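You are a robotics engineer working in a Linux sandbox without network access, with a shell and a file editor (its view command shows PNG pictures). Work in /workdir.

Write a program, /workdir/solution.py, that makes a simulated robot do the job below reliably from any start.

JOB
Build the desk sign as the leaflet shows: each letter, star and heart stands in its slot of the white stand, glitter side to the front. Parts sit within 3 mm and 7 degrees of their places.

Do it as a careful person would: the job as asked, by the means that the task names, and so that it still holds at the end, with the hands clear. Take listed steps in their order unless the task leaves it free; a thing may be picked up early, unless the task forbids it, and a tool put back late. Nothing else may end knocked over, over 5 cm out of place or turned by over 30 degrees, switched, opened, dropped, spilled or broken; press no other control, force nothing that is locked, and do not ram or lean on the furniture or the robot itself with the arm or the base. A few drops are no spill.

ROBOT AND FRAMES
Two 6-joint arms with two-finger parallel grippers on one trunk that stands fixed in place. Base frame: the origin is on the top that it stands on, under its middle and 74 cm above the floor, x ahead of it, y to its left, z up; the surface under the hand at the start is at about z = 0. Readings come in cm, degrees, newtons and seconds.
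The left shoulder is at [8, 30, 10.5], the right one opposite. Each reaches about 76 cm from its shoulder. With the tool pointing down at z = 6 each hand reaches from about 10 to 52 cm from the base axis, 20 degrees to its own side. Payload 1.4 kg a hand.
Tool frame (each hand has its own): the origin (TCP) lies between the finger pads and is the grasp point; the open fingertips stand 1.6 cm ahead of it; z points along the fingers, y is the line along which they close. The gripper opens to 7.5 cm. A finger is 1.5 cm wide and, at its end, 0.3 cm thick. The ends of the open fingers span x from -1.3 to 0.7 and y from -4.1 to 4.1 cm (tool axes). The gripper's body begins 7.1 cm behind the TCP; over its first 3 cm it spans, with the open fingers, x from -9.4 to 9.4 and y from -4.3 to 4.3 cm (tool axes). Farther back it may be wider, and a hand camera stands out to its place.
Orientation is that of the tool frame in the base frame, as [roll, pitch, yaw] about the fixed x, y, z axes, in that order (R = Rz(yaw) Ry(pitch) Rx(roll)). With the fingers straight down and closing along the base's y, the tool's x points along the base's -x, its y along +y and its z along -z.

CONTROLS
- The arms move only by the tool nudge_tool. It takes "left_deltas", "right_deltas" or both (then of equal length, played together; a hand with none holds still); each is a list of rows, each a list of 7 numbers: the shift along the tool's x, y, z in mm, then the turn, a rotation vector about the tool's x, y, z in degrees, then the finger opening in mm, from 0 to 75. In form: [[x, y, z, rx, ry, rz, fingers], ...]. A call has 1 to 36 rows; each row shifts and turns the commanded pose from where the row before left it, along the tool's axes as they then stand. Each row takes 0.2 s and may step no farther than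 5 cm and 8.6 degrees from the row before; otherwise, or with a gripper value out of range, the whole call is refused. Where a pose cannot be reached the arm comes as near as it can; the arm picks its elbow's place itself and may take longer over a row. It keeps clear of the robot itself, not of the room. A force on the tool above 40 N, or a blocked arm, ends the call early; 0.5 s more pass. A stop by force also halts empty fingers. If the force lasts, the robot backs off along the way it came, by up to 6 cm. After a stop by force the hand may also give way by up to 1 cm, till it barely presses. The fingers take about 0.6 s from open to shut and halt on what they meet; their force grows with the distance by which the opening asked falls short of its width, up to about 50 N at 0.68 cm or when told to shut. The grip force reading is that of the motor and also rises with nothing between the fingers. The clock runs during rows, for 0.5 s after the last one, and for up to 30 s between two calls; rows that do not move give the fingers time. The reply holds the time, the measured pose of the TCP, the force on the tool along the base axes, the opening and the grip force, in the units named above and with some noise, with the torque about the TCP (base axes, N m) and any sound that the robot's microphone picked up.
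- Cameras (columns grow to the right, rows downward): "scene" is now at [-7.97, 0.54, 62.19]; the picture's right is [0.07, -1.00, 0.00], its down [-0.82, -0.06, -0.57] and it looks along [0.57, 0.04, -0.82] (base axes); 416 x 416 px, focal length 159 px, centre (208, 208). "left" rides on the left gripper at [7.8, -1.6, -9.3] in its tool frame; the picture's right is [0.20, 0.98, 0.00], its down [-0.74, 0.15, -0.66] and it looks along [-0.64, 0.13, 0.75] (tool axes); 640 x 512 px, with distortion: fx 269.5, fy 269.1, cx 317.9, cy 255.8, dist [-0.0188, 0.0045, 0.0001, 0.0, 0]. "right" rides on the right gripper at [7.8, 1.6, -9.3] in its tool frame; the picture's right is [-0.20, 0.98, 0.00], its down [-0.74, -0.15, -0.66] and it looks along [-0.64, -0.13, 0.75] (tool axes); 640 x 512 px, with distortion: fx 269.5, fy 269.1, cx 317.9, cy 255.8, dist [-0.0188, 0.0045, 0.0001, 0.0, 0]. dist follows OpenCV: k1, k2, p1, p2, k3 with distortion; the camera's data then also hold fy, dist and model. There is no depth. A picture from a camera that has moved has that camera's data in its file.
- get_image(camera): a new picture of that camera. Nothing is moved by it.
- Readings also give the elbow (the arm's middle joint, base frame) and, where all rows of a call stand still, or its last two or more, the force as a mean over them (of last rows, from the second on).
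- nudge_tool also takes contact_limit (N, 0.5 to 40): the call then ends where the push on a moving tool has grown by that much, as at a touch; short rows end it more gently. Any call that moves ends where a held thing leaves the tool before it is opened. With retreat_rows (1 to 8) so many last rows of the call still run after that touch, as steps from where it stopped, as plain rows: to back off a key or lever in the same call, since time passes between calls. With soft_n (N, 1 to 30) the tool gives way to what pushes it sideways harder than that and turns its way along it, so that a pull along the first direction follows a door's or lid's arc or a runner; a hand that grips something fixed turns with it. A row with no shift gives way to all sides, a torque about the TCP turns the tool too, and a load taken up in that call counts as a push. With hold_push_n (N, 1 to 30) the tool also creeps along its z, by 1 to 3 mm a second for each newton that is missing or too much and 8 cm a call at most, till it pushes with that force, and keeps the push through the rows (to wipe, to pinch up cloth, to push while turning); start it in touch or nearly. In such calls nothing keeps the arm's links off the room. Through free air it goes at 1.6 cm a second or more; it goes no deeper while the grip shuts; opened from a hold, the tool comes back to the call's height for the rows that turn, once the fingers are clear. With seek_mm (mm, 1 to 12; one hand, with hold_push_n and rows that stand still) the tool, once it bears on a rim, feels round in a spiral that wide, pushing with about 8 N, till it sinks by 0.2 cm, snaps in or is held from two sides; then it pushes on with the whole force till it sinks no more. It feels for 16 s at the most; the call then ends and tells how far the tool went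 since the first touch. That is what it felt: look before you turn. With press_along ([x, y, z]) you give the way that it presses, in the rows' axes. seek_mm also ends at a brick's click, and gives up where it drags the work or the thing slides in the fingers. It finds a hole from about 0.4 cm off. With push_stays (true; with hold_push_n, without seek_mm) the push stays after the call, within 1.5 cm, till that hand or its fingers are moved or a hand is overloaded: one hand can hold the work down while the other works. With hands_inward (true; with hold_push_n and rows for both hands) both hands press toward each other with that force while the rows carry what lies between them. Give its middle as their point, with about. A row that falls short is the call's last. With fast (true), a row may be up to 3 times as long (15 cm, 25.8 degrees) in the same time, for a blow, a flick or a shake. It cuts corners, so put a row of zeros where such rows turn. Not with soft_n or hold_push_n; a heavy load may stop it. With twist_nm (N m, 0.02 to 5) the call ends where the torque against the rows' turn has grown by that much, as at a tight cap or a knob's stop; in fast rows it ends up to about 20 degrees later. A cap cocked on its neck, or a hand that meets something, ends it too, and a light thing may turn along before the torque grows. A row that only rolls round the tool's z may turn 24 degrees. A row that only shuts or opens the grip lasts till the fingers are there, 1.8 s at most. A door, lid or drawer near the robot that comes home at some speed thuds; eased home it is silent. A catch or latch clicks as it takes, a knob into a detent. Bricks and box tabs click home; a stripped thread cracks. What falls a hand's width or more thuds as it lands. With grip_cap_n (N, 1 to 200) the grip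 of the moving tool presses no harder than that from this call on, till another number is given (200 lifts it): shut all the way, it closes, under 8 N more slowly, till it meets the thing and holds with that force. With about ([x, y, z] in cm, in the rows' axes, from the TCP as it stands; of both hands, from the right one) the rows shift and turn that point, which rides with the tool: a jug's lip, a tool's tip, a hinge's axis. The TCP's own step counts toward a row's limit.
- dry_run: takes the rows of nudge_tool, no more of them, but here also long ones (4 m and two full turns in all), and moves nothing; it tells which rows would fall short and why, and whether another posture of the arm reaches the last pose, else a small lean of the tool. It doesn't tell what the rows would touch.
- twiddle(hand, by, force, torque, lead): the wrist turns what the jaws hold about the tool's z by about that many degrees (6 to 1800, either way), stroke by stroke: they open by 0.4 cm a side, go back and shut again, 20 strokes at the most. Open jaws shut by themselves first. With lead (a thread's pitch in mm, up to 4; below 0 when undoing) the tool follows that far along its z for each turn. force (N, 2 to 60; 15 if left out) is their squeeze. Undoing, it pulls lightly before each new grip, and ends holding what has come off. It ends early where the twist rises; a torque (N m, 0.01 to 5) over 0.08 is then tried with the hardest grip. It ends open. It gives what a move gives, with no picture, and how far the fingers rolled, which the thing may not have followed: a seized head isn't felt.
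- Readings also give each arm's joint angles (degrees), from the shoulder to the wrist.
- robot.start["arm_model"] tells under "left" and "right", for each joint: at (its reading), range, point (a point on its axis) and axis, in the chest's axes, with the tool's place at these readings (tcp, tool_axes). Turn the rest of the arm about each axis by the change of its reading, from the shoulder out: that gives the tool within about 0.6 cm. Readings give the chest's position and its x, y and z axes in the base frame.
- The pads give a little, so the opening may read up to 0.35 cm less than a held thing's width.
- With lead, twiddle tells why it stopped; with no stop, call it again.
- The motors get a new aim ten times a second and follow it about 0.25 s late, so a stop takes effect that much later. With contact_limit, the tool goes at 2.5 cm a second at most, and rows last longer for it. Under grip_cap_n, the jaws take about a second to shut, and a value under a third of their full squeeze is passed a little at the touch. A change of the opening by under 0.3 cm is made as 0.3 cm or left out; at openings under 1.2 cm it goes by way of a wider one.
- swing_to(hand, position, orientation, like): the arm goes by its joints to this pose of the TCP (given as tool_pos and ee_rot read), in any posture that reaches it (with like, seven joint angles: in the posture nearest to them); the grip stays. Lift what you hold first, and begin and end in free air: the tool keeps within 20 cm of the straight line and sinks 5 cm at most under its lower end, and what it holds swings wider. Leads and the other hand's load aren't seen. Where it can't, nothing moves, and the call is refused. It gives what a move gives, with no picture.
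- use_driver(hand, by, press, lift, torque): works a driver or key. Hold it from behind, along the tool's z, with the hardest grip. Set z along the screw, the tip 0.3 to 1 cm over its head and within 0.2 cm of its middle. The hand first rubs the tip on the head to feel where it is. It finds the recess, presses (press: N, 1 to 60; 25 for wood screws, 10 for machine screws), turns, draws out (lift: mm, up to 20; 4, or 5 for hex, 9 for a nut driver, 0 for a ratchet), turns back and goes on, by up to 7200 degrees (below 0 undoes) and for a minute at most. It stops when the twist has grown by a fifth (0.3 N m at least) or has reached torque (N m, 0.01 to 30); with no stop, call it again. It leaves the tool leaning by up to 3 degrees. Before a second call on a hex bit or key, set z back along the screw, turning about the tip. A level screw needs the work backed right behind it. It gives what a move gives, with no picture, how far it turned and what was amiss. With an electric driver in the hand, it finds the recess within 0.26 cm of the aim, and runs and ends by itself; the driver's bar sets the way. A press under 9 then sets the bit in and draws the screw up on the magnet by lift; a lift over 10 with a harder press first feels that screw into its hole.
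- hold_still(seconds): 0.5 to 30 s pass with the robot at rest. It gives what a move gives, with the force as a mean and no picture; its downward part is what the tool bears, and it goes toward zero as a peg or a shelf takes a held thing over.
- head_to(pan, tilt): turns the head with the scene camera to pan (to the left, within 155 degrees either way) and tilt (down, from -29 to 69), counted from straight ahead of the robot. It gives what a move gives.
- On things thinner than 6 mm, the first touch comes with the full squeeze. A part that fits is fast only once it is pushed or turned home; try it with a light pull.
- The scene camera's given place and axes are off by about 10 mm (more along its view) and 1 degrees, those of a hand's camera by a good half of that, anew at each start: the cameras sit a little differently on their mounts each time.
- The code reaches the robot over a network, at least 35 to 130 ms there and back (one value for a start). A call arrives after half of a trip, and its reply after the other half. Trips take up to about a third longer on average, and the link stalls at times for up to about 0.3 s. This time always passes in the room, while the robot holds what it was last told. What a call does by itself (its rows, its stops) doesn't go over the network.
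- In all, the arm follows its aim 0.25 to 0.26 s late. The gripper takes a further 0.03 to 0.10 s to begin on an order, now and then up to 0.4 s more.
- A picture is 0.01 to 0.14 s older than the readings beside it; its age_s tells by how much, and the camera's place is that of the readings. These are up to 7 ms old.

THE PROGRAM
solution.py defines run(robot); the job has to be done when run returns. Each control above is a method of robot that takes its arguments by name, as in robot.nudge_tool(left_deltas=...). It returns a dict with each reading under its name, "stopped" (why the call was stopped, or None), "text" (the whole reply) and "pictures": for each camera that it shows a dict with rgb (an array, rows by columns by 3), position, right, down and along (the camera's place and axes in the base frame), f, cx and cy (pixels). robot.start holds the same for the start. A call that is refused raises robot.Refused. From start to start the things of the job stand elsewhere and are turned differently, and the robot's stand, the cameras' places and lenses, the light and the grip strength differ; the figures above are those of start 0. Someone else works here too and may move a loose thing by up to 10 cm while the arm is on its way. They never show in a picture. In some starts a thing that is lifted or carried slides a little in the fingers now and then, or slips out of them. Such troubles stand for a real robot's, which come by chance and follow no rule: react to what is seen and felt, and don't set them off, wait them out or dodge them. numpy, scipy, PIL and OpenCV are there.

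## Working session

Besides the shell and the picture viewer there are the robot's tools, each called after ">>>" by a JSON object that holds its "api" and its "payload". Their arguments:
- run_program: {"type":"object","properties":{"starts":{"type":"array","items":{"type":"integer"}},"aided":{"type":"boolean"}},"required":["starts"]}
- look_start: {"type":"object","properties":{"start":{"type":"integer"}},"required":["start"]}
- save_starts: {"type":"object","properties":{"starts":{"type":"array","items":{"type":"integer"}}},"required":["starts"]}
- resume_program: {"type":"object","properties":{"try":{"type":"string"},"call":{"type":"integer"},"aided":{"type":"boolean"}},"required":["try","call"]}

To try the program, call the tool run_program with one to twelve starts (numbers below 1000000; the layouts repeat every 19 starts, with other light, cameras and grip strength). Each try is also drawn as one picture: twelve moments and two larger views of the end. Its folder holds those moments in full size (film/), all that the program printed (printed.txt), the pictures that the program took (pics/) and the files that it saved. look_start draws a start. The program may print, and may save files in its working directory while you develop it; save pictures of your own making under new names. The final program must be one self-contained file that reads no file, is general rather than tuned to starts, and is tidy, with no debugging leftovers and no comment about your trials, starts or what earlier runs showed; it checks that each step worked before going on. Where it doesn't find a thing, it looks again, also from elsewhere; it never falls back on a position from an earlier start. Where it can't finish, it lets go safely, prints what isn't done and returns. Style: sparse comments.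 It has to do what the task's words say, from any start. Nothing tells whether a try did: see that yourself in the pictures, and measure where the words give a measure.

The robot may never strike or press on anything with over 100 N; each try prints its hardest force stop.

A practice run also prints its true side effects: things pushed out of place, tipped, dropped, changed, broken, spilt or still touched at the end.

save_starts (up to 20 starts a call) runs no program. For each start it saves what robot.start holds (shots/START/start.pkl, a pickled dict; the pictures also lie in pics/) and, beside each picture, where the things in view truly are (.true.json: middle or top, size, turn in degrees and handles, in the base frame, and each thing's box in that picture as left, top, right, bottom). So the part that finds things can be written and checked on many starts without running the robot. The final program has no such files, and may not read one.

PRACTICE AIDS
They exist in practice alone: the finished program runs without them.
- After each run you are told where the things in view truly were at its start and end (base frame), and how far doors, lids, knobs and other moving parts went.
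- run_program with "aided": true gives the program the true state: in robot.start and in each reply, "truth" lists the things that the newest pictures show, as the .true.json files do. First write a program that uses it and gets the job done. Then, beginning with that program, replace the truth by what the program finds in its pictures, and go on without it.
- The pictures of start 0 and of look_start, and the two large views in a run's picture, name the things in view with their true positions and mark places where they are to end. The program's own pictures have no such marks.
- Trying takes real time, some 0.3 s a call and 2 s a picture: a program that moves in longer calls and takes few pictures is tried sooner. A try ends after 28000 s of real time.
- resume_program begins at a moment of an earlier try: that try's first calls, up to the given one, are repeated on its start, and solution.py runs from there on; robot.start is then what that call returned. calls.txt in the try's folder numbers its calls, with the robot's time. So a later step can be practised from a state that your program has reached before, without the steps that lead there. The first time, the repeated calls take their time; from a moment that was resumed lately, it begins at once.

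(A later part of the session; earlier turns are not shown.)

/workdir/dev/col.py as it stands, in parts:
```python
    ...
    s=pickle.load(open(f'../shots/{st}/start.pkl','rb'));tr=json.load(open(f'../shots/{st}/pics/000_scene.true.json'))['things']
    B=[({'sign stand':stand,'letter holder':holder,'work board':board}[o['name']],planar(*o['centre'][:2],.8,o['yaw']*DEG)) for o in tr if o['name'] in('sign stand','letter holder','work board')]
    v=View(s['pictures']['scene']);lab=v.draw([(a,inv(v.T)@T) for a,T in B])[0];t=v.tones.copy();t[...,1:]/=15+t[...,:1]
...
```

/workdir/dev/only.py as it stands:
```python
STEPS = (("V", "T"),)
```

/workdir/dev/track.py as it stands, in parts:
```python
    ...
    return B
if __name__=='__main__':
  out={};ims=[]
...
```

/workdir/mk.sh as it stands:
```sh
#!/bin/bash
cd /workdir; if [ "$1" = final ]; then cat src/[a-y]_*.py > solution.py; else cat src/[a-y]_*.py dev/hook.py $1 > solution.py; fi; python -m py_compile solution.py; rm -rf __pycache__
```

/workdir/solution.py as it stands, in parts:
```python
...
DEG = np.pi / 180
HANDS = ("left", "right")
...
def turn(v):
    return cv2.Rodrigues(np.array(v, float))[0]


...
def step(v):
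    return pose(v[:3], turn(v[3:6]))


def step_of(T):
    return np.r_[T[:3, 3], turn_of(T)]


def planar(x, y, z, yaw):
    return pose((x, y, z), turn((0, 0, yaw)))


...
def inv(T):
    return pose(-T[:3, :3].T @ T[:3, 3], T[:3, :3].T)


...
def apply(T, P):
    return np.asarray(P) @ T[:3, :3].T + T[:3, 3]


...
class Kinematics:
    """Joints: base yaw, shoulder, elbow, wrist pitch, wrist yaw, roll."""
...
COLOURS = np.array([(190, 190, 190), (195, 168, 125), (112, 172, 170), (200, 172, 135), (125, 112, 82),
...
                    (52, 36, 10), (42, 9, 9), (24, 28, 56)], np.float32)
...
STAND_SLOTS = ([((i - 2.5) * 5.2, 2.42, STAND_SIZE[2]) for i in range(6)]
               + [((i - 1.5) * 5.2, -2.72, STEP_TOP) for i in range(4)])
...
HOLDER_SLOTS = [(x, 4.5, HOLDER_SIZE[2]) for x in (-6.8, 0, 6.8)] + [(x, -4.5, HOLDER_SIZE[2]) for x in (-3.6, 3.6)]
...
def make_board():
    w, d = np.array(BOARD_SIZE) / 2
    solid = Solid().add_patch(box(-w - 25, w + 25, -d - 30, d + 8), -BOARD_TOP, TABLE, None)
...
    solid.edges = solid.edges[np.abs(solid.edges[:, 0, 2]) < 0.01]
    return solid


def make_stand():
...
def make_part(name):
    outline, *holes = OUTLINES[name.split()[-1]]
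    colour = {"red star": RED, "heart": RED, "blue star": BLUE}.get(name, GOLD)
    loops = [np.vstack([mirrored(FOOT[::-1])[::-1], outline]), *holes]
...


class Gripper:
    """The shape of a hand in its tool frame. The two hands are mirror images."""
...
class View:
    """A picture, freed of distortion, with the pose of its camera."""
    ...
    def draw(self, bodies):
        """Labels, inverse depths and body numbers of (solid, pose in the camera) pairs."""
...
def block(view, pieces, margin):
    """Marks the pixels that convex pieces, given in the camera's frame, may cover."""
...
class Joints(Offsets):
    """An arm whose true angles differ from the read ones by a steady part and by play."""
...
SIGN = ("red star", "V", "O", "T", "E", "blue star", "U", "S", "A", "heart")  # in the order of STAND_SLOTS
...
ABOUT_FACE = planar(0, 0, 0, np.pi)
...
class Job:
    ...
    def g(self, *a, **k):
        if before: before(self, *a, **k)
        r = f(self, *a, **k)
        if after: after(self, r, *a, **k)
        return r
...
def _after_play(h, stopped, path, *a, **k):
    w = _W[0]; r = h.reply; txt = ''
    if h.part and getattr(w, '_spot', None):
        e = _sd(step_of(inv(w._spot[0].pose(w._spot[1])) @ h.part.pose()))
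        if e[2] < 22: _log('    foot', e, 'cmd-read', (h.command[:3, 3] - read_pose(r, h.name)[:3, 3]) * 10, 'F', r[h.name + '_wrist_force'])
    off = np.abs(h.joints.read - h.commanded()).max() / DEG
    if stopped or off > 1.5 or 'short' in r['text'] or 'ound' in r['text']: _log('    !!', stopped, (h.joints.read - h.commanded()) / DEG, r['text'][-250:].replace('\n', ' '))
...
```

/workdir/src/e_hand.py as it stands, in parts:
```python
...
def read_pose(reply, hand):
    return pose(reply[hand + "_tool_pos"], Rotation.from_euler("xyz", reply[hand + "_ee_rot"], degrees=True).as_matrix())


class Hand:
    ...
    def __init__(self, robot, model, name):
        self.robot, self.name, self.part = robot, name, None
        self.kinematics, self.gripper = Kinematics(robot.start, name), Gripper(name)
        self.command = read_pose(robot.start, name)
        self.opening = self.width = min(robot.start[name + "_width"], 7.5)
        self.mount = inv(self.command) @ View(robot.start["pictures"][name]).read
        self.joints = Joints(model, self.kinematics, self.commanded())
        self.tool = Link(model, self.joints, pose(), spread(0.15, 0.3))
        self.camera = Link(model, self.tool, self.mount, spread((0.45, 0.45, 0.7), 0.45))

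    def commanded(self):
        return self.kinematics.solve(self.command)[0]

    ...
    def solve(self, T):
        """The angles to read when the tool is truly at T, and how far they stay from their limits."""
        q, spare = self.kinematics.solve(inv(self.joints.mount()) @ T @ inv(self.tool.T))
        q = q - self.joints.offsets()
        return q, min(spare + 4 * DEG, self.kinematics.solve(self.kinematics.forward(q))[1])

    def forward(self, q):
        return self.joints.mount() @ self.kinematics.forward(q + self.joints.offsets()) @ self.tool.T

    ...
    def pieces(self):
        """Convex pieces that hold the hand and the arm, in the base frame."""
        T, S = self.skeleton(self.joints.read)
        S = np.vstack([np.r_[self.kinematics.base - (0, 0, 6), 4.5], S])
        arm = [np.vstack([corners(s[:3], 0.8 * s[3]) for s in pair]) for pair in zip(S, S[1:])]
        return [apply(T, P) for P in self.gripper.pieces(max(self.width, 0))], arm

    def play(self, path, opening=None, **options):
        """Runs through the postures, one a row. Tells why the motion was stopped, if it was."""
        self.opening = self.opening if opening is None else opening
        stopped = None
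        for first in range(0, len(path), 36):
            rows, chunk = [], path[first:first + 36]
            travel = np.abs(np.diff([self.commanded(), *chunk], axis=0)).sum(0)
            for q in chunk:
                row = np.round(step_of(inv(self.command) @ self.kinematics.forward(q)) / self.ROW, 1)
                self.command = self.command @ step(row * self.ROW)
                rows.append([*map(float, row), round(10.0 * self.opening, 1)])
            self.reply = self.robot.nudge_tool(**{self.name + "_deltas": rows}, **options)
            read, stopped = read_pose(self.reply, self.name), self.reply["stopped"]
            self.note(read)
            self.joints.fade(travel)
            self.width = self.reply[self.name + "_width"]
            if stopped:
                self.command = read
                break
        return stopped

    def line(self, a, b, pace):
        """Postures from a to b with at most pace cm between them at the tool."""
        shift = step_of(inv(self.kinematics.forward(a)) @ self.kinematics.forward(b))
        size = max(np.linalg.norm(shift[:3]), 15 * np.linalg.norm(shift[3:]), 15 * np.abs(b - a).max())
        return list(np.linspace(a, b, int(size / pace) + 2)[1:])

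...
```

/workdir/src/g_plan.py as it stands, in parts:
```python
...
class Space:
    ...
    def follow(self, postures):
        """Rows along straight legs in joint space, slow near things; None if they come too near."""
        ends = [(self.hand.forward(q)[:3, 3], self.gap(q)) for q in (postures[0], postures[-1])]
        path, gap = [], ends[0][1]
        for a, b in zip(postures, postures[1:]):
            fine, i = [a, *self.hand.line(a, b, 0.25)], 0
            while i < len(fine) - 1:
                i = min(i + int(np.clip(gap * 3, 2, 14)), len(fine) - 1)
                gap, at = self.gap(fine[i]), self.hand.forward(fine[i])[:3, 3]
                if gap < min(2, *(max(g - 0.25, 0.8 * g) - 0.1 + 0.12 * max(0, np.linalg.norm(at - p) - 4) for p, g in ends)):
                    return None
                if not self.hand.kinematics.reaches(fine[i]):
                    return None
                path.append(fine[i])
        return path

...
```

```bash
cd /workdir; python - <<'E'
s=open('src/e_hand.py').read()
s=s.replace('''        stopped = None
        for first in range(0, len(path), 36):''','''        stopped = None
        path = [q for a, b in zip([self.commanded(), *path], path) for q in self.line(a, b, 4.5)]
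        for first in range(0, len(path), 36):''')
s=s.replace('''        size = max(np.linalg.norm(shift[:3]), 15 * np.linalg.norm(shift[3:]), 15 * np.abs(b - a).max())
        return list(np.linspace(a, b, int(size / pace) + 2)[1:])''','''        angle = max(np.linalg.norm(shift[3:]), np.abs(b - a).max())
        rows = max(np.linalg.norm(shift[:3]) / pace, 15 * angle / pace, angle / (7.5 * DEG))
        return list(np.linspace(a, b, int(rows) + 2)[1:])''')
open('src/e_hand.py','w').write(s)
s=open('src/g_plan.py').read()
s=s.replace("self.hand.line(a, b, 0.25)","self.hand.line(a, b, 0.25)").replace("int(np.clip(gap * 3, 2, 14))","int(np.clip(gap * 3, 2, 12))")
open('src/g_plan.py','w').write(s)
E
cat > dev/mock.py <<'E'
import sys,os,json,copy
from lib import *
class Mock:
    class Refused(Exception): pass
    def __init__(s,st,seed=0):
        s.start=pickle.load(open(f'/workdir/shots/{st}/start.pkl','rb'));tr=json.load(open(f'/workdir/shots/{st}/pics/000_scene.true.json'))['things']
        s.rng=np.random.default_rng(seed);P=lambda o:planar(*o['centre'][:2],.8,o['yaw']*DEG);s.calls=0;s.events=[];s.worst=9
        bd=[P(o) for o in tr if o['name']=='work board'][0]
        s.T={'board':bd,'stand':[P(o) for o in tr if o['name']=='sign stand'][0],'h0':bd@pose((-29.5,-5.5,0)),'h1':bd@pose((29.5,-5.5,0))}
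        s.solid={'board':make_board(),'stand':make_stand(),'h0':make_holder(),'h1':make_holder(),**{n:make_part(n) for n in SIGN}}
        s.spots=[('stand',pose((x,y,z-1.2))) for x,y,z in STAND_SLOTS]+[(h,pose((x,y,z-1.2))) for h in('h0','h1') for x,y,z in HOLDER_SLOTS]
        s.on={}
        for n,(h,T) in zip(['E','blue star','U','A','T','S','V','heart','red star','O'],s.spots[10:]): s.on[n]=h;s.T[n]=T@ABOUT_FACE if n in'TUS' else T
        s.k={h:Kinematics(s.start,h) for h in HANDS};s.cmd={h:read_pose(s.start,h) for h in HANDS};s.q={h:s.k[h].solve(s.cmd[h])[0] for h in HANDS}
        s.M={h:inv(s.cmd[h])@View(s.start['pictures'][h]).read for h in HANDS};s.w={h:7.5 for h in HANDS}
        s.off={h:s.rng.normal(size=6)*Joints.STEADY*.7 for h in HANDS};s.g={h:Gripper(h) for h in HANDS}
        for c in('left','right','scene'): s.start['pictures'][c]=s.get_image(c)['pictures'][c]
    def pose(s,n):
        if n in HANDS: return s.k[n].forward(s.q[n]+s.off[n])
        return s.pose(s.on[n])@s.T[n] if s.on.get(n) else s.T[n]
    def attach(s,n,to,T=None):
        T=s.pose(n) if T is None else T;s.on[n]=to;s.T[n]=inv(s.pose(to))@T if to else T
    def get_image(s,camera):
        p=dict(s.start['pictures'][camera]);p.pop('dist',None);h,w=p['rgb'].shape[:2]
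        if camera in HANDS:
            R=s.k[camera].forward(s.q[camera])@s.M[camera];C=s.pose(camera)@s.M[camera];p.update(position=R[:3,3],right=R[:3,0],down=R[:3,1],along=R[:3,2],fy=p['f'],dist=[0,0,0,0,0])
        else: C=View(p).read
        v=View(dict(p,rgb=np.zeros((h*2,w*2,3)),f=p['f']*2,fy=p['f']*2,cx=p['cx']*2,cy=p['cy']*2))
        im=COLOURS[v.draw([(b,inv(C)@s.pose(n)) for n,b in s.solid.items()])[0]]
        for a in HANDS: block(v,[apply(inv(C)@s.pose(a),P) for P in s.g[a].pieces(s.w[a])],0)
        im[v.blocked>0]=35;p['rgb']=np.clip(cv2.resize(im,(w,h),interpolation=cv2.INTER_AREA)+s.rng.normal(size=(h,w,3))*2,0,255).astype(np.uint8)
        return {'pictures':{camera:p},'stopped':None,'text':''}
    def held(s,h): return next((n for n in SIGN if s.on[n]==h),None)
    def nudge_tool(s,left_deltas=None,right_deltas=None,**k):
        s.calls+=1;stopped=None
        for h,rows in zip(HANDS,(left_deltas,right_deltas)):
            if rows is None: continue
            if not 1<=len(rows)<=36 or any(np.linalg.norm(r[:3])>50 or np.linalg.norm(r[3:6])>8.6 or not 0<=r[6]<=75 for r in rows): raise s.Refused('rows')
            for r in rows:
                s.cmd[h]=s.cmd[h]@step(np.array(r[:6])*Hand.ROW);q,sp=s.k[h].solve(s.cmd[h]);assert sp>-1*DEG,(sp,q/DEG)
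                f=Hand.FRICTION*(1+.25*s.rng.normal(size=6));s.q[h]=np.clip(s.q[h],q-f,q+f);n=s.held(h);w=r[6]/10
                if n and w>1.3: s.drop(n);n=None
                if not n and w<1.2<=s.w[h]:
                    for m in SIGN:
                        T=inv(s.pose(h))@s.pose(m);c=apply(T,(0,0,3.5))
                        if abs(c[1])<1.2 and np.linalg.norm(c)<2.5 and abs(T[1,1])>.95:
                            if s.on[m] in HANDS: continue
                            s.attach(m,h);s.T[m][:3,:3]=turn(np.cross(T[:3,1],(0,np.sign(T[1,1]),0)))@T[:3,:3];s.T[m][1,3]=0;n=m;break
                s.w[h]=1.1 if n else w
            for e in list(s.events):
                r=e(s,h)
                if r: s.events.remove(e);stopped=r if isinstance(r,str) else None
        r={'stopped':stopped,'text':''}
        for h in HANDS:
            T=s.k[h].forward(s.q[h]);r.update({h+'_tool_pos':T[:3,3].round(2),h+'_ee_rot':Rotation.from_matrix(T[:3,:3]).as_euler('xyz',degrees=True).round(1),h+'_width':s.w[h],h+'_wrist_force':[0,0,0]})
        return r
    def drop(s,n):
        for h,T in s.spots:
            for F in(np.eye(4),ABOUT_FACE):
                e=step_of(inv(s.pose(h)@T@F)@s.pose(n))
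                if np.abs(e[:2]).max()<.3 and e[2]<1 and np.abs(e[3:]).max()<.15: s.on[n]=h;s.T[n]=T@F;print('   MOCK',n,'seated',e[:3]*10);return
        print('   MOCK',n,'released off slot');s.attach(n,None)
    def report(s):
        print('MOCK result',[n for i,n in enumerate(SIGN) if not(s.on[n]=='stand' and np.allclose(s.T[n],s.spots[i][1]))] or 'all done',s.calls)
if __name__=='__main__':
    os.makedirs('/tmp/mock',exist_ok=True);os.chdir('/tmp/mock');G={}
    exec(compile(open('/workdir/solution.py').read(),'/workdir/solution.py','exec'),G)
    m=Mock(int(sys.argv[1]));G['run'](m);m.report()
E
./mk.sh dev/only.py; cd dev; python mock.py 8 2>&1 | cut -c1-220 | tail -70
```

```text
[3]   v000 scene boa:68/0.99
[3]   v000 scene sta:209/1.00 boa:68/0.99
[3]   v000 scene sta:140/0.85 boa:68/0.99
[3]   v000 scene sta:209/1.00 hol:34/0.89 boa:63/0.99
[3]   v000 scene sta:210/1.00 hol:41/0.81 boa:64/0.99
[3]   v000 scene sta:208/1.00 hol:32/0.89 hol:37/0.89 boa:58/1.00
[3]   v000 scene sta:208/1.00 hol:32/0.90 hol:40/0.85 boa:60/0.99
[5]   v001 left sta:30/1.00 hol:53/1.00 boa:23/1.00
[7]   v002 left sta:20/1.00 hol:48/1.00 boa:20/1.00
[10]   v003 right sta:45/1.00 hol:52/1.00 boa:24/1.00
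[12]   v004 right sta:21/1.00 hol:48/1.00 boa:20/1.00
[12] identified [('red star', 18, 0), ('V', 16, 0), ('O', 19, 0), ('T', 14, 1), ('E', 10, 0), ('blue star', 11, 0), ('U', 12, 1), ('S', 15, 1), ('A', 13, 0), ('heart', 17, 0)]
[12] PICK V right 1 15 from 16 t=7
[14]   v005 right sta:19/1.00 hol:20/0.98 hol:60/1.00 boa:17/1.00
[18]   v006 right sta:13/1.00 hol:19/0.97 hol:61/1.00 boa:17/1.00
[18]   settle True [-0.56 -0.22 -0.86]
[20]   v007 right hol:45/1.00 boa:11/1.00
[22]   v008 right sta:21/0.99 hol:29/0.97 boa:20/1.00 V:14/1.00 | grip d [ 0.39 -0.21 -0.01  0.28] sd [0.42 0.33 0.52]
[24]   v009 right sta:33/0.99 hol:47/1.00 boa:25/1.00 V:16/0.82 | grip d [ 0.03 -0.08 -0.08 -0.04] sd [0.5  0.38 0.64]
[24] PLACE V 1 0
[26]   v010 right sta:69/1.00 hol:39/1.00 boa:23/1.00 V:12/0.93 | grip d [ 0.04 -0.04 -0.14 -0.06] sd [0.55 0.4  0.73]
[27]     foot [-0.57  0.38 17.37  0.05  0.15 -0.  ] cmd-read [ 0.25 -0.14 -0.11] F [0, 0, 0]
[28]     foot [ 0.17 -0.27 17.36 -0.15  0.06  0.05] cmd-read [ 0.42  0.12 -0.49] F [0, 0, 0]
[29]   v011 right sta:67/1.00 hol:30/1.00 boa:21/1.00 V:10/0.92 | grip d [-0.   -0.   -0.15 -0.01] sd [0.59 0.41 0.8 ]
[29]   settle True [-0.28  0.28  0.25]
[30]     foot [ 0.5   0.03  6.23 -0.11  0.03  0.05] cmd-read [ 0.12  0.37 -0.77] F [0, 0, 0]
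[31]     foot [ 0.32  0.19 -2.07 -0.11  0.03  0.05] cmd-read [-0.05  0.2   0.35] F [0, 0, 0]
   MOCK V seated [-0.5   0.16 -2.55]
[32]     foot [ 0.42  0.09 -1.77 -0.11  0.03  0.05] cmd-read [0.05 0.3  0.05] F [0, 0, 0]
[34]   v012 right sta:70/1.00 hol:64/0.93 boa:21/1.00
[34]   seated [ 0.29 -0.11 -0.   -0.28  0.13  0.2 ]
[34] PICK T left 0 15 from 14 t=11
[37]   v013 left hol:72/0.96 boa:12/1.00
[39]   v014 left hol:70/1.00 boa:11/1.00
[39]   settle True [ 0.23 -0.42  0.36]
[41]   v015 left hol:74/0.98 boa:8/1.00
[43]   v016 left hol:60/0.98 boa:8/1.00 T:18/0.83 | grip d [-0.24 -0.13 -0.02 -0.16] sd [0.41 0.33 0.52]
[45]   v017 left hol:62/0.98 boa:11/1.00 T:12/0.92 | grip d [-0.09 -0.01 -0.05  0.08] sd [0.5  0.38 0.64]
[45] PLACE T 3 0
[48]   v018 left sta:90/1.00 hol:26/1.00 boa:23/1.00 T:13/1.00 | grip d [-0.01 -0.02 -0.02  0.03] sd [0.47 0.41 0.68]
[49]     foot [-0.42  0.11 17.22  0.11  0.09  0.12] cmd-read [-0.18 -0.7  -0.82] F [0, 0, 0]
[50]     foot [ 0.22 -0.49 16.92 -0.1  -0.12  0.07] cmd-read [ 0.21 -0.59 -0.8 ] F [0, 0, 0]
[51]     foot [ 0.94  0.11 16.71 -0.01 -0.11 -0.21] cmd-read [-0.09  0.25 -0.51] F [0, 0, 0]
[52]     foot [ 1.99  1.3  17.92  0.28 -0.31 -0.03] cmd-read [-1.18  1.38 -1.66] F [0, 0, 0]
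[53]     foot [-0.76 -0.23 16.1  -0.02  0.18  0.09] cmd-read [-0.1  -0.56 -0.07] F [0, 0, 0]
[54]     foot [-1.12 -1.19 15.9  -0.21  0.28 -0.07] cmd-read [ 0.79 -1.01  0.31] F [0, 0, 0]
[55]     foot [-0.64 -0.63 17.   -0.12  0.18 -0.04] cmd-read [ 0.49 -0.73 -0.53] F [0, 0, 0]
[56]   v019 left sta:86/1.00 hol:15/1.00 boa:22/1.00 T:11/0.92 | grip d [-0.01 -0.   -0.09  0.02] sd [0.54 0.43 0.76]
[56]   settle True [-0.66 -0.42 -0.11]
[57]     foot [-0.66 -0.48  5.81 -0.06  0.22 -0.04] cmd-read [ 0.53 -0.64 -0.35] F [0, 0, 0]
[58]     foot [-0.78 -0.63 -2.   -0.16  0.32 -0.07] cmd-read [ 0.5  -0.61  0.68] F [0, 0, 0]
   MOCK T seated [ 0.31 -0.41 -2.59]
[59]     foot [-0.78 -0.62 -2.   -0.16  0.32  0.03] cmd-read [ 0.5  -0.61  0.68] F [0, 0, 0]
[61]   v020 left sta:97/1.00 hol:54/0.98 boa:22/1.00
[61]   seated [-0.22 -0.03  0.06  0.01 -0.2  -0.21]
[62] real time 15
MOCK result ['red star', 'O', 'E', 'blue star', 'U', 'S', 'A', 'heart'] 41
```

```bash
cd /workdir && ls && wc -l src/*.py dev/*.py && cat mk.sh && cat src/a_base.py src/b_shapes.py
```

```text
all_scene.png
dev
mk.sh
pics
runs
shots
solution.py
src
start0
tab.py
z.png
z2.png
z3.png
   153 src/a_base.py
   203 src/b_shapes.py
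   216 src/c_vision.py
   204 src/d_filter.py
   108 src/e_hand.py
   209 src/f_world.py
   183 src/g_plan.py
   203 src/h_job.py
    15 dev/an2.py
    10 dev/col.py
    27 dev/e1.py
    19 dev/e2.py
    22 dev/e3.py
    16 dev/e4.py
    27 dev/e5.py
    35 dev/err.py
    33 dev/err2.py
    30 dev/err3.py
    22 dev/fing.py
    65 dev/fing2.py
    44 dev/fitstand.py
    13 dev/grid.py
    65 dev/hook.py
    30 dev/lib.py
    68 dev/mock.py
     1 dev/only.py
    51 dev/reach.py
    38 dev/rect.py
    10 dev/t1.py
    13 dev/t2.py
    14 dev/t3.py
    15 dev/t4.py
    10 dev/top.py
    34 dev/track.py
    31 dev/track2.py
    24 dev/vis0.py
    76 dev/xlib.py
  2337 total
#!/bin/bash
cd /workdir; if [ "$1" = final ]; then cat src/[a-y]_*.py > solution.py; else cat src/[a-y]_*.py dev/hook.py $1 > solution.py; fi; python -m py_compile solution.py; rm -rf __pycache__
"""Builds the desk sign: moves each letter, star and heart from its holder into its slot.

Lengths are in cm and angles in radians, unless a name or a call says otherwise.
"""
import collections
import functools
import itertools

import cv2
import numpy as np
from scipy.optimize import linear_sum_assignment
from scipy.spatial.transform import Rotation

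DEG = np.pi / 180
HANDS = ("left", "right")


# ---------------------------------------------------------------- poses

def turn(v):
    return cv2.Rodrigues(np.array(v, float))[0]


def turn_of(R):
    return Rotation.from_matrix(R[:3, :3]).as_rotvec()


def pose(p=(0, 0, 0), R=None):
    T = np.eye(4)
    T[:3, 3] = p
    if R is not None:
        T[:3, :3] = R
    return T


def step(v):
    return pose(v[:3], turn(v[3:6]))


def step_of(T):
    return np.r_[T[:3, 3], turn_of(T)]


def planar(x, y, z, yaw):
    return pose((x, y, z), turn((0, 0, yaw)))


def yaw_of(T):
    return np.arctan2(T[1, 0], T[0, 0])


def inv(T):
    return pose(-T[:3, :3].T @ T[:3, 3], T[:3, :3].T)


def adjoint(T):
    A = np.zeros((6, 6))
    A[:3, :3] = A[3:, 3:] = T[:3, :3]
    A[:3, 3:] = np.cross(T[:3, 3], T[:3, :3].T).T
    return A


def apply(T, P):
    return np.asarray(P) @ T[:3, :3].T + T[:3, 3]


def unit(v):
    v = np.asarray(v, float)
    return v / (np.linalg.norm(v, axis=-1, keepdims=True) + 1e-12)


def frame(x, y, z, p):
    U, _, V = np.linalg.svd(np.array([x, y, z], float).T)
    return pose(p, U @ V)


def moved_spheres(T, S):
    return np.c_[apply(T, S[:, :3]), S[:, 3]]


def lifted(T, dz):
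    return pose((0, 0, dz)) @ T


DOWN = np.diag([-1.0, 1, -1])


def tool_at(p, yaw=0.0, lean=0.0):
    """Fingers down; the camera looks toward yaw, and lean swings the fingertips that way."""
    return pose(p, turn((0, 0, yaw)) @ DOWN @ turn((0, -lean, 0)))


class Kinematics:
    """Joints: base yaw, shoulder, elbow, wrist pitch, wrist yaw, roll."""

    def __init__(self, start, hand):
        model = start["arm_model"][hand]
        point = np.array(model["point"]) + start["chest position"]
        axis = unit(model["axis"])
        tool = frame(*model["tool_axes"], np.add(model["tcp"], start["chest position"]))
        self.base = np.r_[point[0, :2], point[1, 2]]
        self.offset = np.linalg.norm((point[1] - point[0])[:2])
        upper, fore = point[3] - point[1], point[4] - point[3]
        self.upper, self.fore = np.linalg.norm(upper), np.linalg.norm(fore)
        self.crank = model["at"][3] * DEG - np.arctan2(np.cross(upper, fore) @ axis[3], upper @ fore)
        wrist = point[6] + axis[6] * ((point[5] - point[6]) @ axis[6])
        self.link = np.linalg.norm(wrist - point[4])
        self.tip = -apply(inv(tool), wrist)
        span = np.array(model["range"])[[0, 1, 3, 4, 5, 6]]
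        span[0] = np.abs(span[0]).min() * np.array([-1, 1])
        span[4] -= 90
        self.span = span * DEG

    def chain(self, q):
        """The tool's pose, and a point and the axis of each joint."""
        R = turn((0, 0, q[0]))
        across = R[:, 1]
        pitch = np.cumsum(q[1:4])
        out = [R @ (np.sin(a), 0, np.cos(a)) for a in (pitch[0], pitch[1] - self.crank, pitch[2])]
        shoulder = self.base + R[:, 0] * self.offset
        elbow = shoulder + self.upper * out[0]
        knuckle = elbow + self.fore * out[1]
        wrist = knuckle + self.link * out[2]
        bent = R @ turn((0, pitch[2], 0)) @ turn((q[4], 0, 0))
        R = bent @ turn((0, 0, q[5]))
        return (pose(wrist + R @ self.tip, R), np.array([self.base, shoulder, elbow, knuckle, wrist, wrist]),
                np.array([(0, 0, 1), across, across, across, bent[:, 0], bent[:, 2]]))

    def forward(self, q):
        return self.chain(q)[0]

    def solve(self, T):
        """Joint angles for a tool pose, and how far they stay from their limits (below 0: out of reach)."""
        w = apply(T, -self.tip) - self.base
        yaw = np.arctan2(w[1], w[0])
        R = turn((0, 0, -yaw)) @ T[:3, :3]
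        pitch = np.arctan2(R[0, 2], R[2, 2]) % (2 * np.pi)
        r = np.hypot(w[0], w[1]) - self.offset - self.link * np.sin(pitch)
        h = w[2] - self.link * np.cos(pitch)
        c = (r * r + h * h - self.upper ** 2 - self.fore ** 2) / (2 * self.upper * self.fore)
        bend = np.arccos(np.clip(c, -1, 1))
        shoulder = np.arctan2(r, h) - np.arctan2(self.fore * np.sin(bend), self.upper + self.fore * np.cos(bend))
        elbow = bend + self.crank
        q = np.array([yaw, shoulder, elbow, pitch - shoulder - elbow,
                      -np.arcsin(np.clip(R[1, 2], -1, 1)), np.arctan2(R[1, 0], R[1, 1])])
        spare = min((q - self.span[:, 0]).min(), (self.span[:, 1] - q).min(), (bend - 20 * DEG) / 2,
                    (np.hypot(w[0], w[1]) - 6) / 20)
        return q, spare - max(0.0, c - 1)

    def reaches(self, q):
        """Whether the robot, given the tool's pose, would take this posture."""
        same, spare = self.solve(self.forward(q))
        return spare > 0 and np.allclose(same, q, atol=0.01)


# ---------------------------------------------------------------- shapes

WALL, TABLE, MAT, WOOD, WOOD_SIDE, STONE, STONE_SIDE, SLOT, SIDE, BACK, GOLD, RED, BLUE = range(13)
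COLOURS = np.array([(190, 190, 190), (195, 168, 125), (112, 172, 170), (200, 172, 135), (125, 112, 82),
                    (178, 175, 178), (122, 128, 128), (62, 60, 60), (54, 52, 52), (28, 23, 17),
                    (52, 36, 10), (42, 9, 9), (24, 28, 56)], np.float32)
UPRIGHT = pose(R=turn((90 * DEG, 0, 0)))


def area(loop):
    return np.sum(loop[:, 0] * np.roll(loop[:, 1], -1) - loop[:, 1] * np.roll(loop[:, 0], -1)) / 2


def box(x0, x1, y0, y1):
    return np.array([(x0, y0), (x1, y0), (x1, y1), (x0, y1)], float)


def arc(x, y, rx, ry, start, end, n):
    a = np.linspace(start, end, n) * DEG
    return np.c_[x + rx * np.cos(a), y + ry * np.sin(a)]


class Solid:
    """Flat faces to draw, and points along the edges to look for in pictures."""

    def __init__(self):
        self.faces = []
        self.edges = np.zeros((0, 5, 3))  # point, direction, normals of both faces, (outline only, 0, 0)

    def add_edge(self, a, b, n1, n2, gap, outline=False, trim=0.08):
        length = np.linalg.norm(b - a)
        n = max(1, round(length / gap))
        trim = min(trim, length / 4)
        along = trim + (np.arange(n) + 0.5) / n * (length - 2 * trim)
        d = (b - a) / length
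        self.edges = np.concatenate([self.edges, [(a + t * d, d, n1, n2, (outline, 0, 0)) for t in along]])

    def add_prism(self, loops, lo, hi, T, caps, side, gap, top=None):
        up = T[:3, 2]
        rims = {lo: [], hi: []}
        for k, loop in enumerate(loops):
            loop = np.array(loop, float)
            if (area(loop) > 0) != (k == 0):
                loop = loop[::-1]
            low, high = (apply(T, np.c_[loop, np.full(len(loop), z)]) for z in (lo, hi))
            rims[lo].append(low)
            rims[hi].append(high)
            normals = unit(np.cross(np.roll(low, -1, 0) - low, up))
            for i, n in enumerate(normals):
                j = (i + 1) % len(loop)
                self.faces.append(([np.array([low[i], low[j], high[j], high[i]])], n,
                                   top if top and n[2] > 0.9 else side))
                if gap:
                    self.add_edge(low[i], low[j], n, -up, gap)
                    self.add_edge(high[i], high[j], n, up, gap)
                    if np.cross(n, normals[j]) @ up > 0:
                        self.add_edge(low[j], high[j], n, normals[j], gap, outline=top is None)
        self.faces += [(rims[lo], -up, caps[0]), (rims[hi], up, caps[1])]
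        return self

    def add_patch(self, loop, z, label, gap):
        rim, up = np.c_[loop, np.full(len(loop), z)], np.array([0, 0, 1.0])
        self.faces.append(([rim + 0.02 * up], up, label))
        for a, b in zip(rim, np.roll(rim, -1, 0)) if gap else ():
            self.add_edge(a, b, up, up, gap, trim=0.15)
        return self


BOARD_TOP, BOARD_SIZE = 0.8, (82.0, 34.0)
STAND_SIZE, STEP_TOP = (32.0, 9.8, 6.2), 2.2
SLOT_SIZE, SLOT_DEPTH = (2.35, 1.34), 1.2
STAND_SLOTS = ([((i - 2.5) * 5.2, 2.42, STAND_SIZE[2]) for i in range(6)]
               + [((i - 1.5) * 5.2, -2.72, STEP_TOP) for i in range(4)])
HOLDER_SIZE = (19.0, 13.0, 1.7)
HOLDER_SLOTS = [(x, 4.5, HOLDER_SIZE[2]) for x in (-6.8, 0, 6.8)] + [(x, -4.5, HOLDER_SIZE[2]) for x in (-3.6, 3.6)]
THICKNESS = 1.2



def mirrored(half):
    half = np.array(half, float)
    return np.vstack([half, half[half[:, 0] > 0][::-1] * (-1, 1)])


# Parts are seen from the front, with the origin under the middle of the tab.
BAR = 1.68
FOOT = [(1.1, 0), (1.1, 1.37), (1.75, 1.37), (1.75, BAR)]
OUTLINES = {
    "star": [mirrored([(1.29, BAR), (1.02, 3.17), (2.12, 4.19), (0.6, 4.32), (0, 5.75)]),
             mirrored([(1.05, BAR), (0, 2.42)])],
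    "heart": [mirrored([(0.53, BAR), (1.09, 2.16), (1.59, 2.76), (1.93, 3.39), (2.05, 4.07), (1.9, 4.74),
                        (1.58, 5.14), (1.08, 5.3), (0.53, 5.14), (0.22, 4.9), (0, 4.47)])],
    "A": [mirrored([(2.2, BAR), (0.44, 5.52)]), mirrored([(0.55, 3.2), (0, 4.53)]),
          mirrored([(1.22, BAR), (0.92, 2.45)])],
    "E": [[(1.33, BAR), (1.33, 2.42), (-0.46, 2.42), (-0.46, 3.24), (1.12, 3.24), (1.12, 3.98), (-0.46, 3.98),
           (-0.46, 4.77), (1.33, 4.77), (1.33, 5.52), (-1.35, 5.52), (-1.35, BAR)]],
    "O": [arc(0, 3.68, 2.11, 2.13, -70, 250, 19), arc(0, 3.7, 1.22, 1.26, 0, 337.5, 16)],
    "S": [[(0.95, BAR), (1.45, 2.05), (1.72, 2.64), (1.6, 3.2), (1.19, 3.64), (0.5, 3.97), (-0.19, 4.14),
           (-0.56, 4.32), (-0.65, 4.57), (-0.38, 4.8), (0.19, 4.87), (0.62, 4.76), (0.88, 4.45), (1.62, 4.76),
           (1.38, 5.2), (0.88, 5.51), (0.19, 5.65), (-0.5, 5.6), (-1.12, 5.26), (-1.44, 4.76), (-1.44, 4.2),
           (-1.12, 3.76), (-0.56, 3.47), (0.12, 3.3), (0.62, 3.1), (0.9, 2.76), (0.62, 2.47), (0.06, 2.37),
           (-0.5, 2.45), (-0.85, 2.7), (-0.94, 2.95), (-1.69, 2.89), (-1.62, 2.32), (-1.25, 1.89), (-0.88, BAR)]],
    "T": [mirrored([(0.44, BAR), (0.44, 4.72), (1.65, 4.72), (1.65, 5.5)])],
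    "U": [mirrored([(0.8, BAR), (1.3, 2.1), (1.57, 2.85), (1.57, 5.5), (0.78, 5.5), (0.78, 3.0), (0.55, 2.58),
                    (0, 2.41)])],
    "V": [mirrored([(0.5, BAR), (1.92, 5.52), (1.03, 5.52), (0, 2.8)])],
}


def slot_rim(x, y):
    return box(-1, 1, -1, 1) * SLOT_SIZE / 2 + (x, y)


def make_board():
    w, d = np.array(BOARD_SIZE) / 2
    solid = Solid().add_patch(box(-w - 25, w + 25, -d - 30, d + 8), -BOARD_TOP, TABLE, None)
    solid.add_prism([box(-w, w, -d, d)], -BOARD_TOP, 0, pose(), (MAT, MAT), WOOD_SIDE, 1.5)
    solid.edges = solid.edges[np.abs(solid.edges[:, 0, 2]) < 0.01]
    return solid


def make_stand():
    w, d, h = STAND_SIZE[0] / 2, STAND_SIZE[1] / 2, STAND_SIZE[2]
    profile = [(-d, 0), (d, 0), (d, h), (0, h), (0, STEP_TOP), (-d, STEP_TOP)]
    solid = Solid().add_prism([profile], -w, w, frame((0, 1, 0), (0, 0, 1), (1, 0, 0), (0, 0, 0)),
                              (STONE_SIDE, STONE_SIDE), STONE_SIDE, 0.7, top=STONE)
    for x, y, z in STAND_SLOTS:
        solid.add_patch(slot_rim(x, y), z, SLOT, 0.3)
    return solid


def make_holder(r=0.6):
    w, d = HOLDER_SIZE[0] / 2 - r, HOLDER_SIZE[1] / 2 - r
    corners = [(w, d), (-w, d), (-w, -d), (w, -d)]
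    rim = np.vstack([arc(x, y, r, r, 90 * i, 90 * i + 90, 4) for i, (x, y) in enumerate(corners)])
    solid = Solid().add_prism([rim], 0, HOLDER_SIZE[2], pose(), (WOOD, WOOD), WOOD_SIDE, 0.5)
    for x, y, z in HOLDER_SLOTS:
        solid.add_patch(slot_rim(x, y), z, SLOT, 0.3)
    return solid


def make_part(name):
    outline, *holes = OUTLINES[name.split()[-1]]
    colour = {"red star": RED, "heart": RED, "blue star": BLUE}.get(name, GOLD)
    loops = [np.vstack([mirrored(FOOT[::-1])[::-1], outline]), *holes]
    return Solid().add_prism(loops, -THICKNESS / 2, THICKNESS / 2, UPRIGHT, (BACK, colour), SIDE, 0.25)


class Gripper:
    """The shape of a hand in its tool frame. The two hands are mirror images."""

    TIP = [(0.78, 0.27, 1.68), (0.71, 0.01, 1.65), (-0.49, -0.02, 1.55), (-3.62, 0.12, -2.13)]
    NEAR = [(0.76, 2.55, -6.01), (0.82, 2.51, -5.32), (0.78, 0.76, -1.09)]
    FAR = [(0.69, 2.44, -6.79), (0.82, 2.3, -4.79), (0.82, 0.73, -1.11)]
    PLATE = [(0.8, -3.01, -6.27), (0.89, -1.8, -6.3)]

    def __init__(self, hand):
        self.side = 1 if hand == "right" else -1

    def finger(self, points, width, sign):
        return (np.array(points, float) + (0, width / 2, 0)) * (1, sign * self.side, 1)

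    def outline(self, width):
        """Edges of the wide-open fingers as the hand's own camera sees them."""
        P, D = [], []
        for sign, line in ((1, self.NEAR + self.TIP[:2]), (1, self.TIP[2:]), (-1, self.FAR + self.TIP), (-1, self.PLATE)):
            line = self.finger(line, width, sign)
            for a, b in zip(line, line[1:]):
                n = int(np.clip(np.linalg.norm(b - a) / 0.25, 2, 14))
                for t in np.linspace(0.15, 0.85, n) if n > 2 else (0.4, 0.6):
                    P.append(a + t * (b - a))
                    D.append(unit(b - a) * sign * self.side)
        return np.array(P), np.array(D), np.tile([1.0, 0, 0], (len(P), 1))

    def pieces(self, width):
        """Convex pieces that hold the whole hand."""
        def slab(*levels):
            return [(x, y, z) for z, back, thick in levels for x in (0.8, back) for y in (0, thick)]
        finger = [slab((1.7, -0.55, 0.3), (-1, -2.7, 0.8)), slab((-1, -2.7, 0.8), (-4.7, -6, 2.45)),
                  slab((-4.7, -6, 2.45), (-6.2, -9.4, 2.6), (-7.3, -9.4, 2.6))]
        plate = [(x, y, z) for x in (0.8, -2) for y in (0, -3.7) for z in (-6.1, -7.4)]
        body = [(x, y, z) for x in (0.7, -9.4) for y in (-4.3, 4.3) for z in (-7, -10)]
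        motor = [(x - 4.4, y, z) for x, y in arc(0, 0, 3.2, 3.2, 0, 315, 8) for z in (-10, -20)]
        return ([self.finger(p, width, s) for p in finger for s in (1, -1)]
                + [self.finger(plate, width, -1), np.array(body), np.array(motor)])

    @functools.cache
    def spheres(self, width):
        """Spheres (x, y, z, radius) that cover the hand; those of the fingers are mere points."""
        depth, back, thick = (-1.7, 1, 4.7, 6.2, 7.3), (-0.55, -2.7, -6, -9.4, -9.4), (0.3, 0.8, 2.45, 2.6, 2.6)
        S = [(x, y, -8.5, 1.5) for x in np.linspace(-8.2, -0.4, 5) for y in np.linspace(-3.1, 3.1, 4)]
        S += [(-4.4, 0, z, 3.5) for z in (-12, -15, -18)] + [(7.8, 1.6 * self.side, -9.3, 2), (4, self.side, -11, 2)]
        for d in np.linspace(depth[0], depth[-1], 12):
            edge, t = np.interp(d, depth, back), np.interp(d, depth, thick)
            S += [(x, s * (width / 2 + y), -d, 0) for x in np.linspace(edge, 0.8, int((0.8 - edge) / 1.2) + 2)
                  for y in (0, t) for s in (1, -1)]
        return np.array(S)


def corners(centre, half):
    return centre + np.array(list(itertools.product((-1, 1), repeat=3))) * half
```

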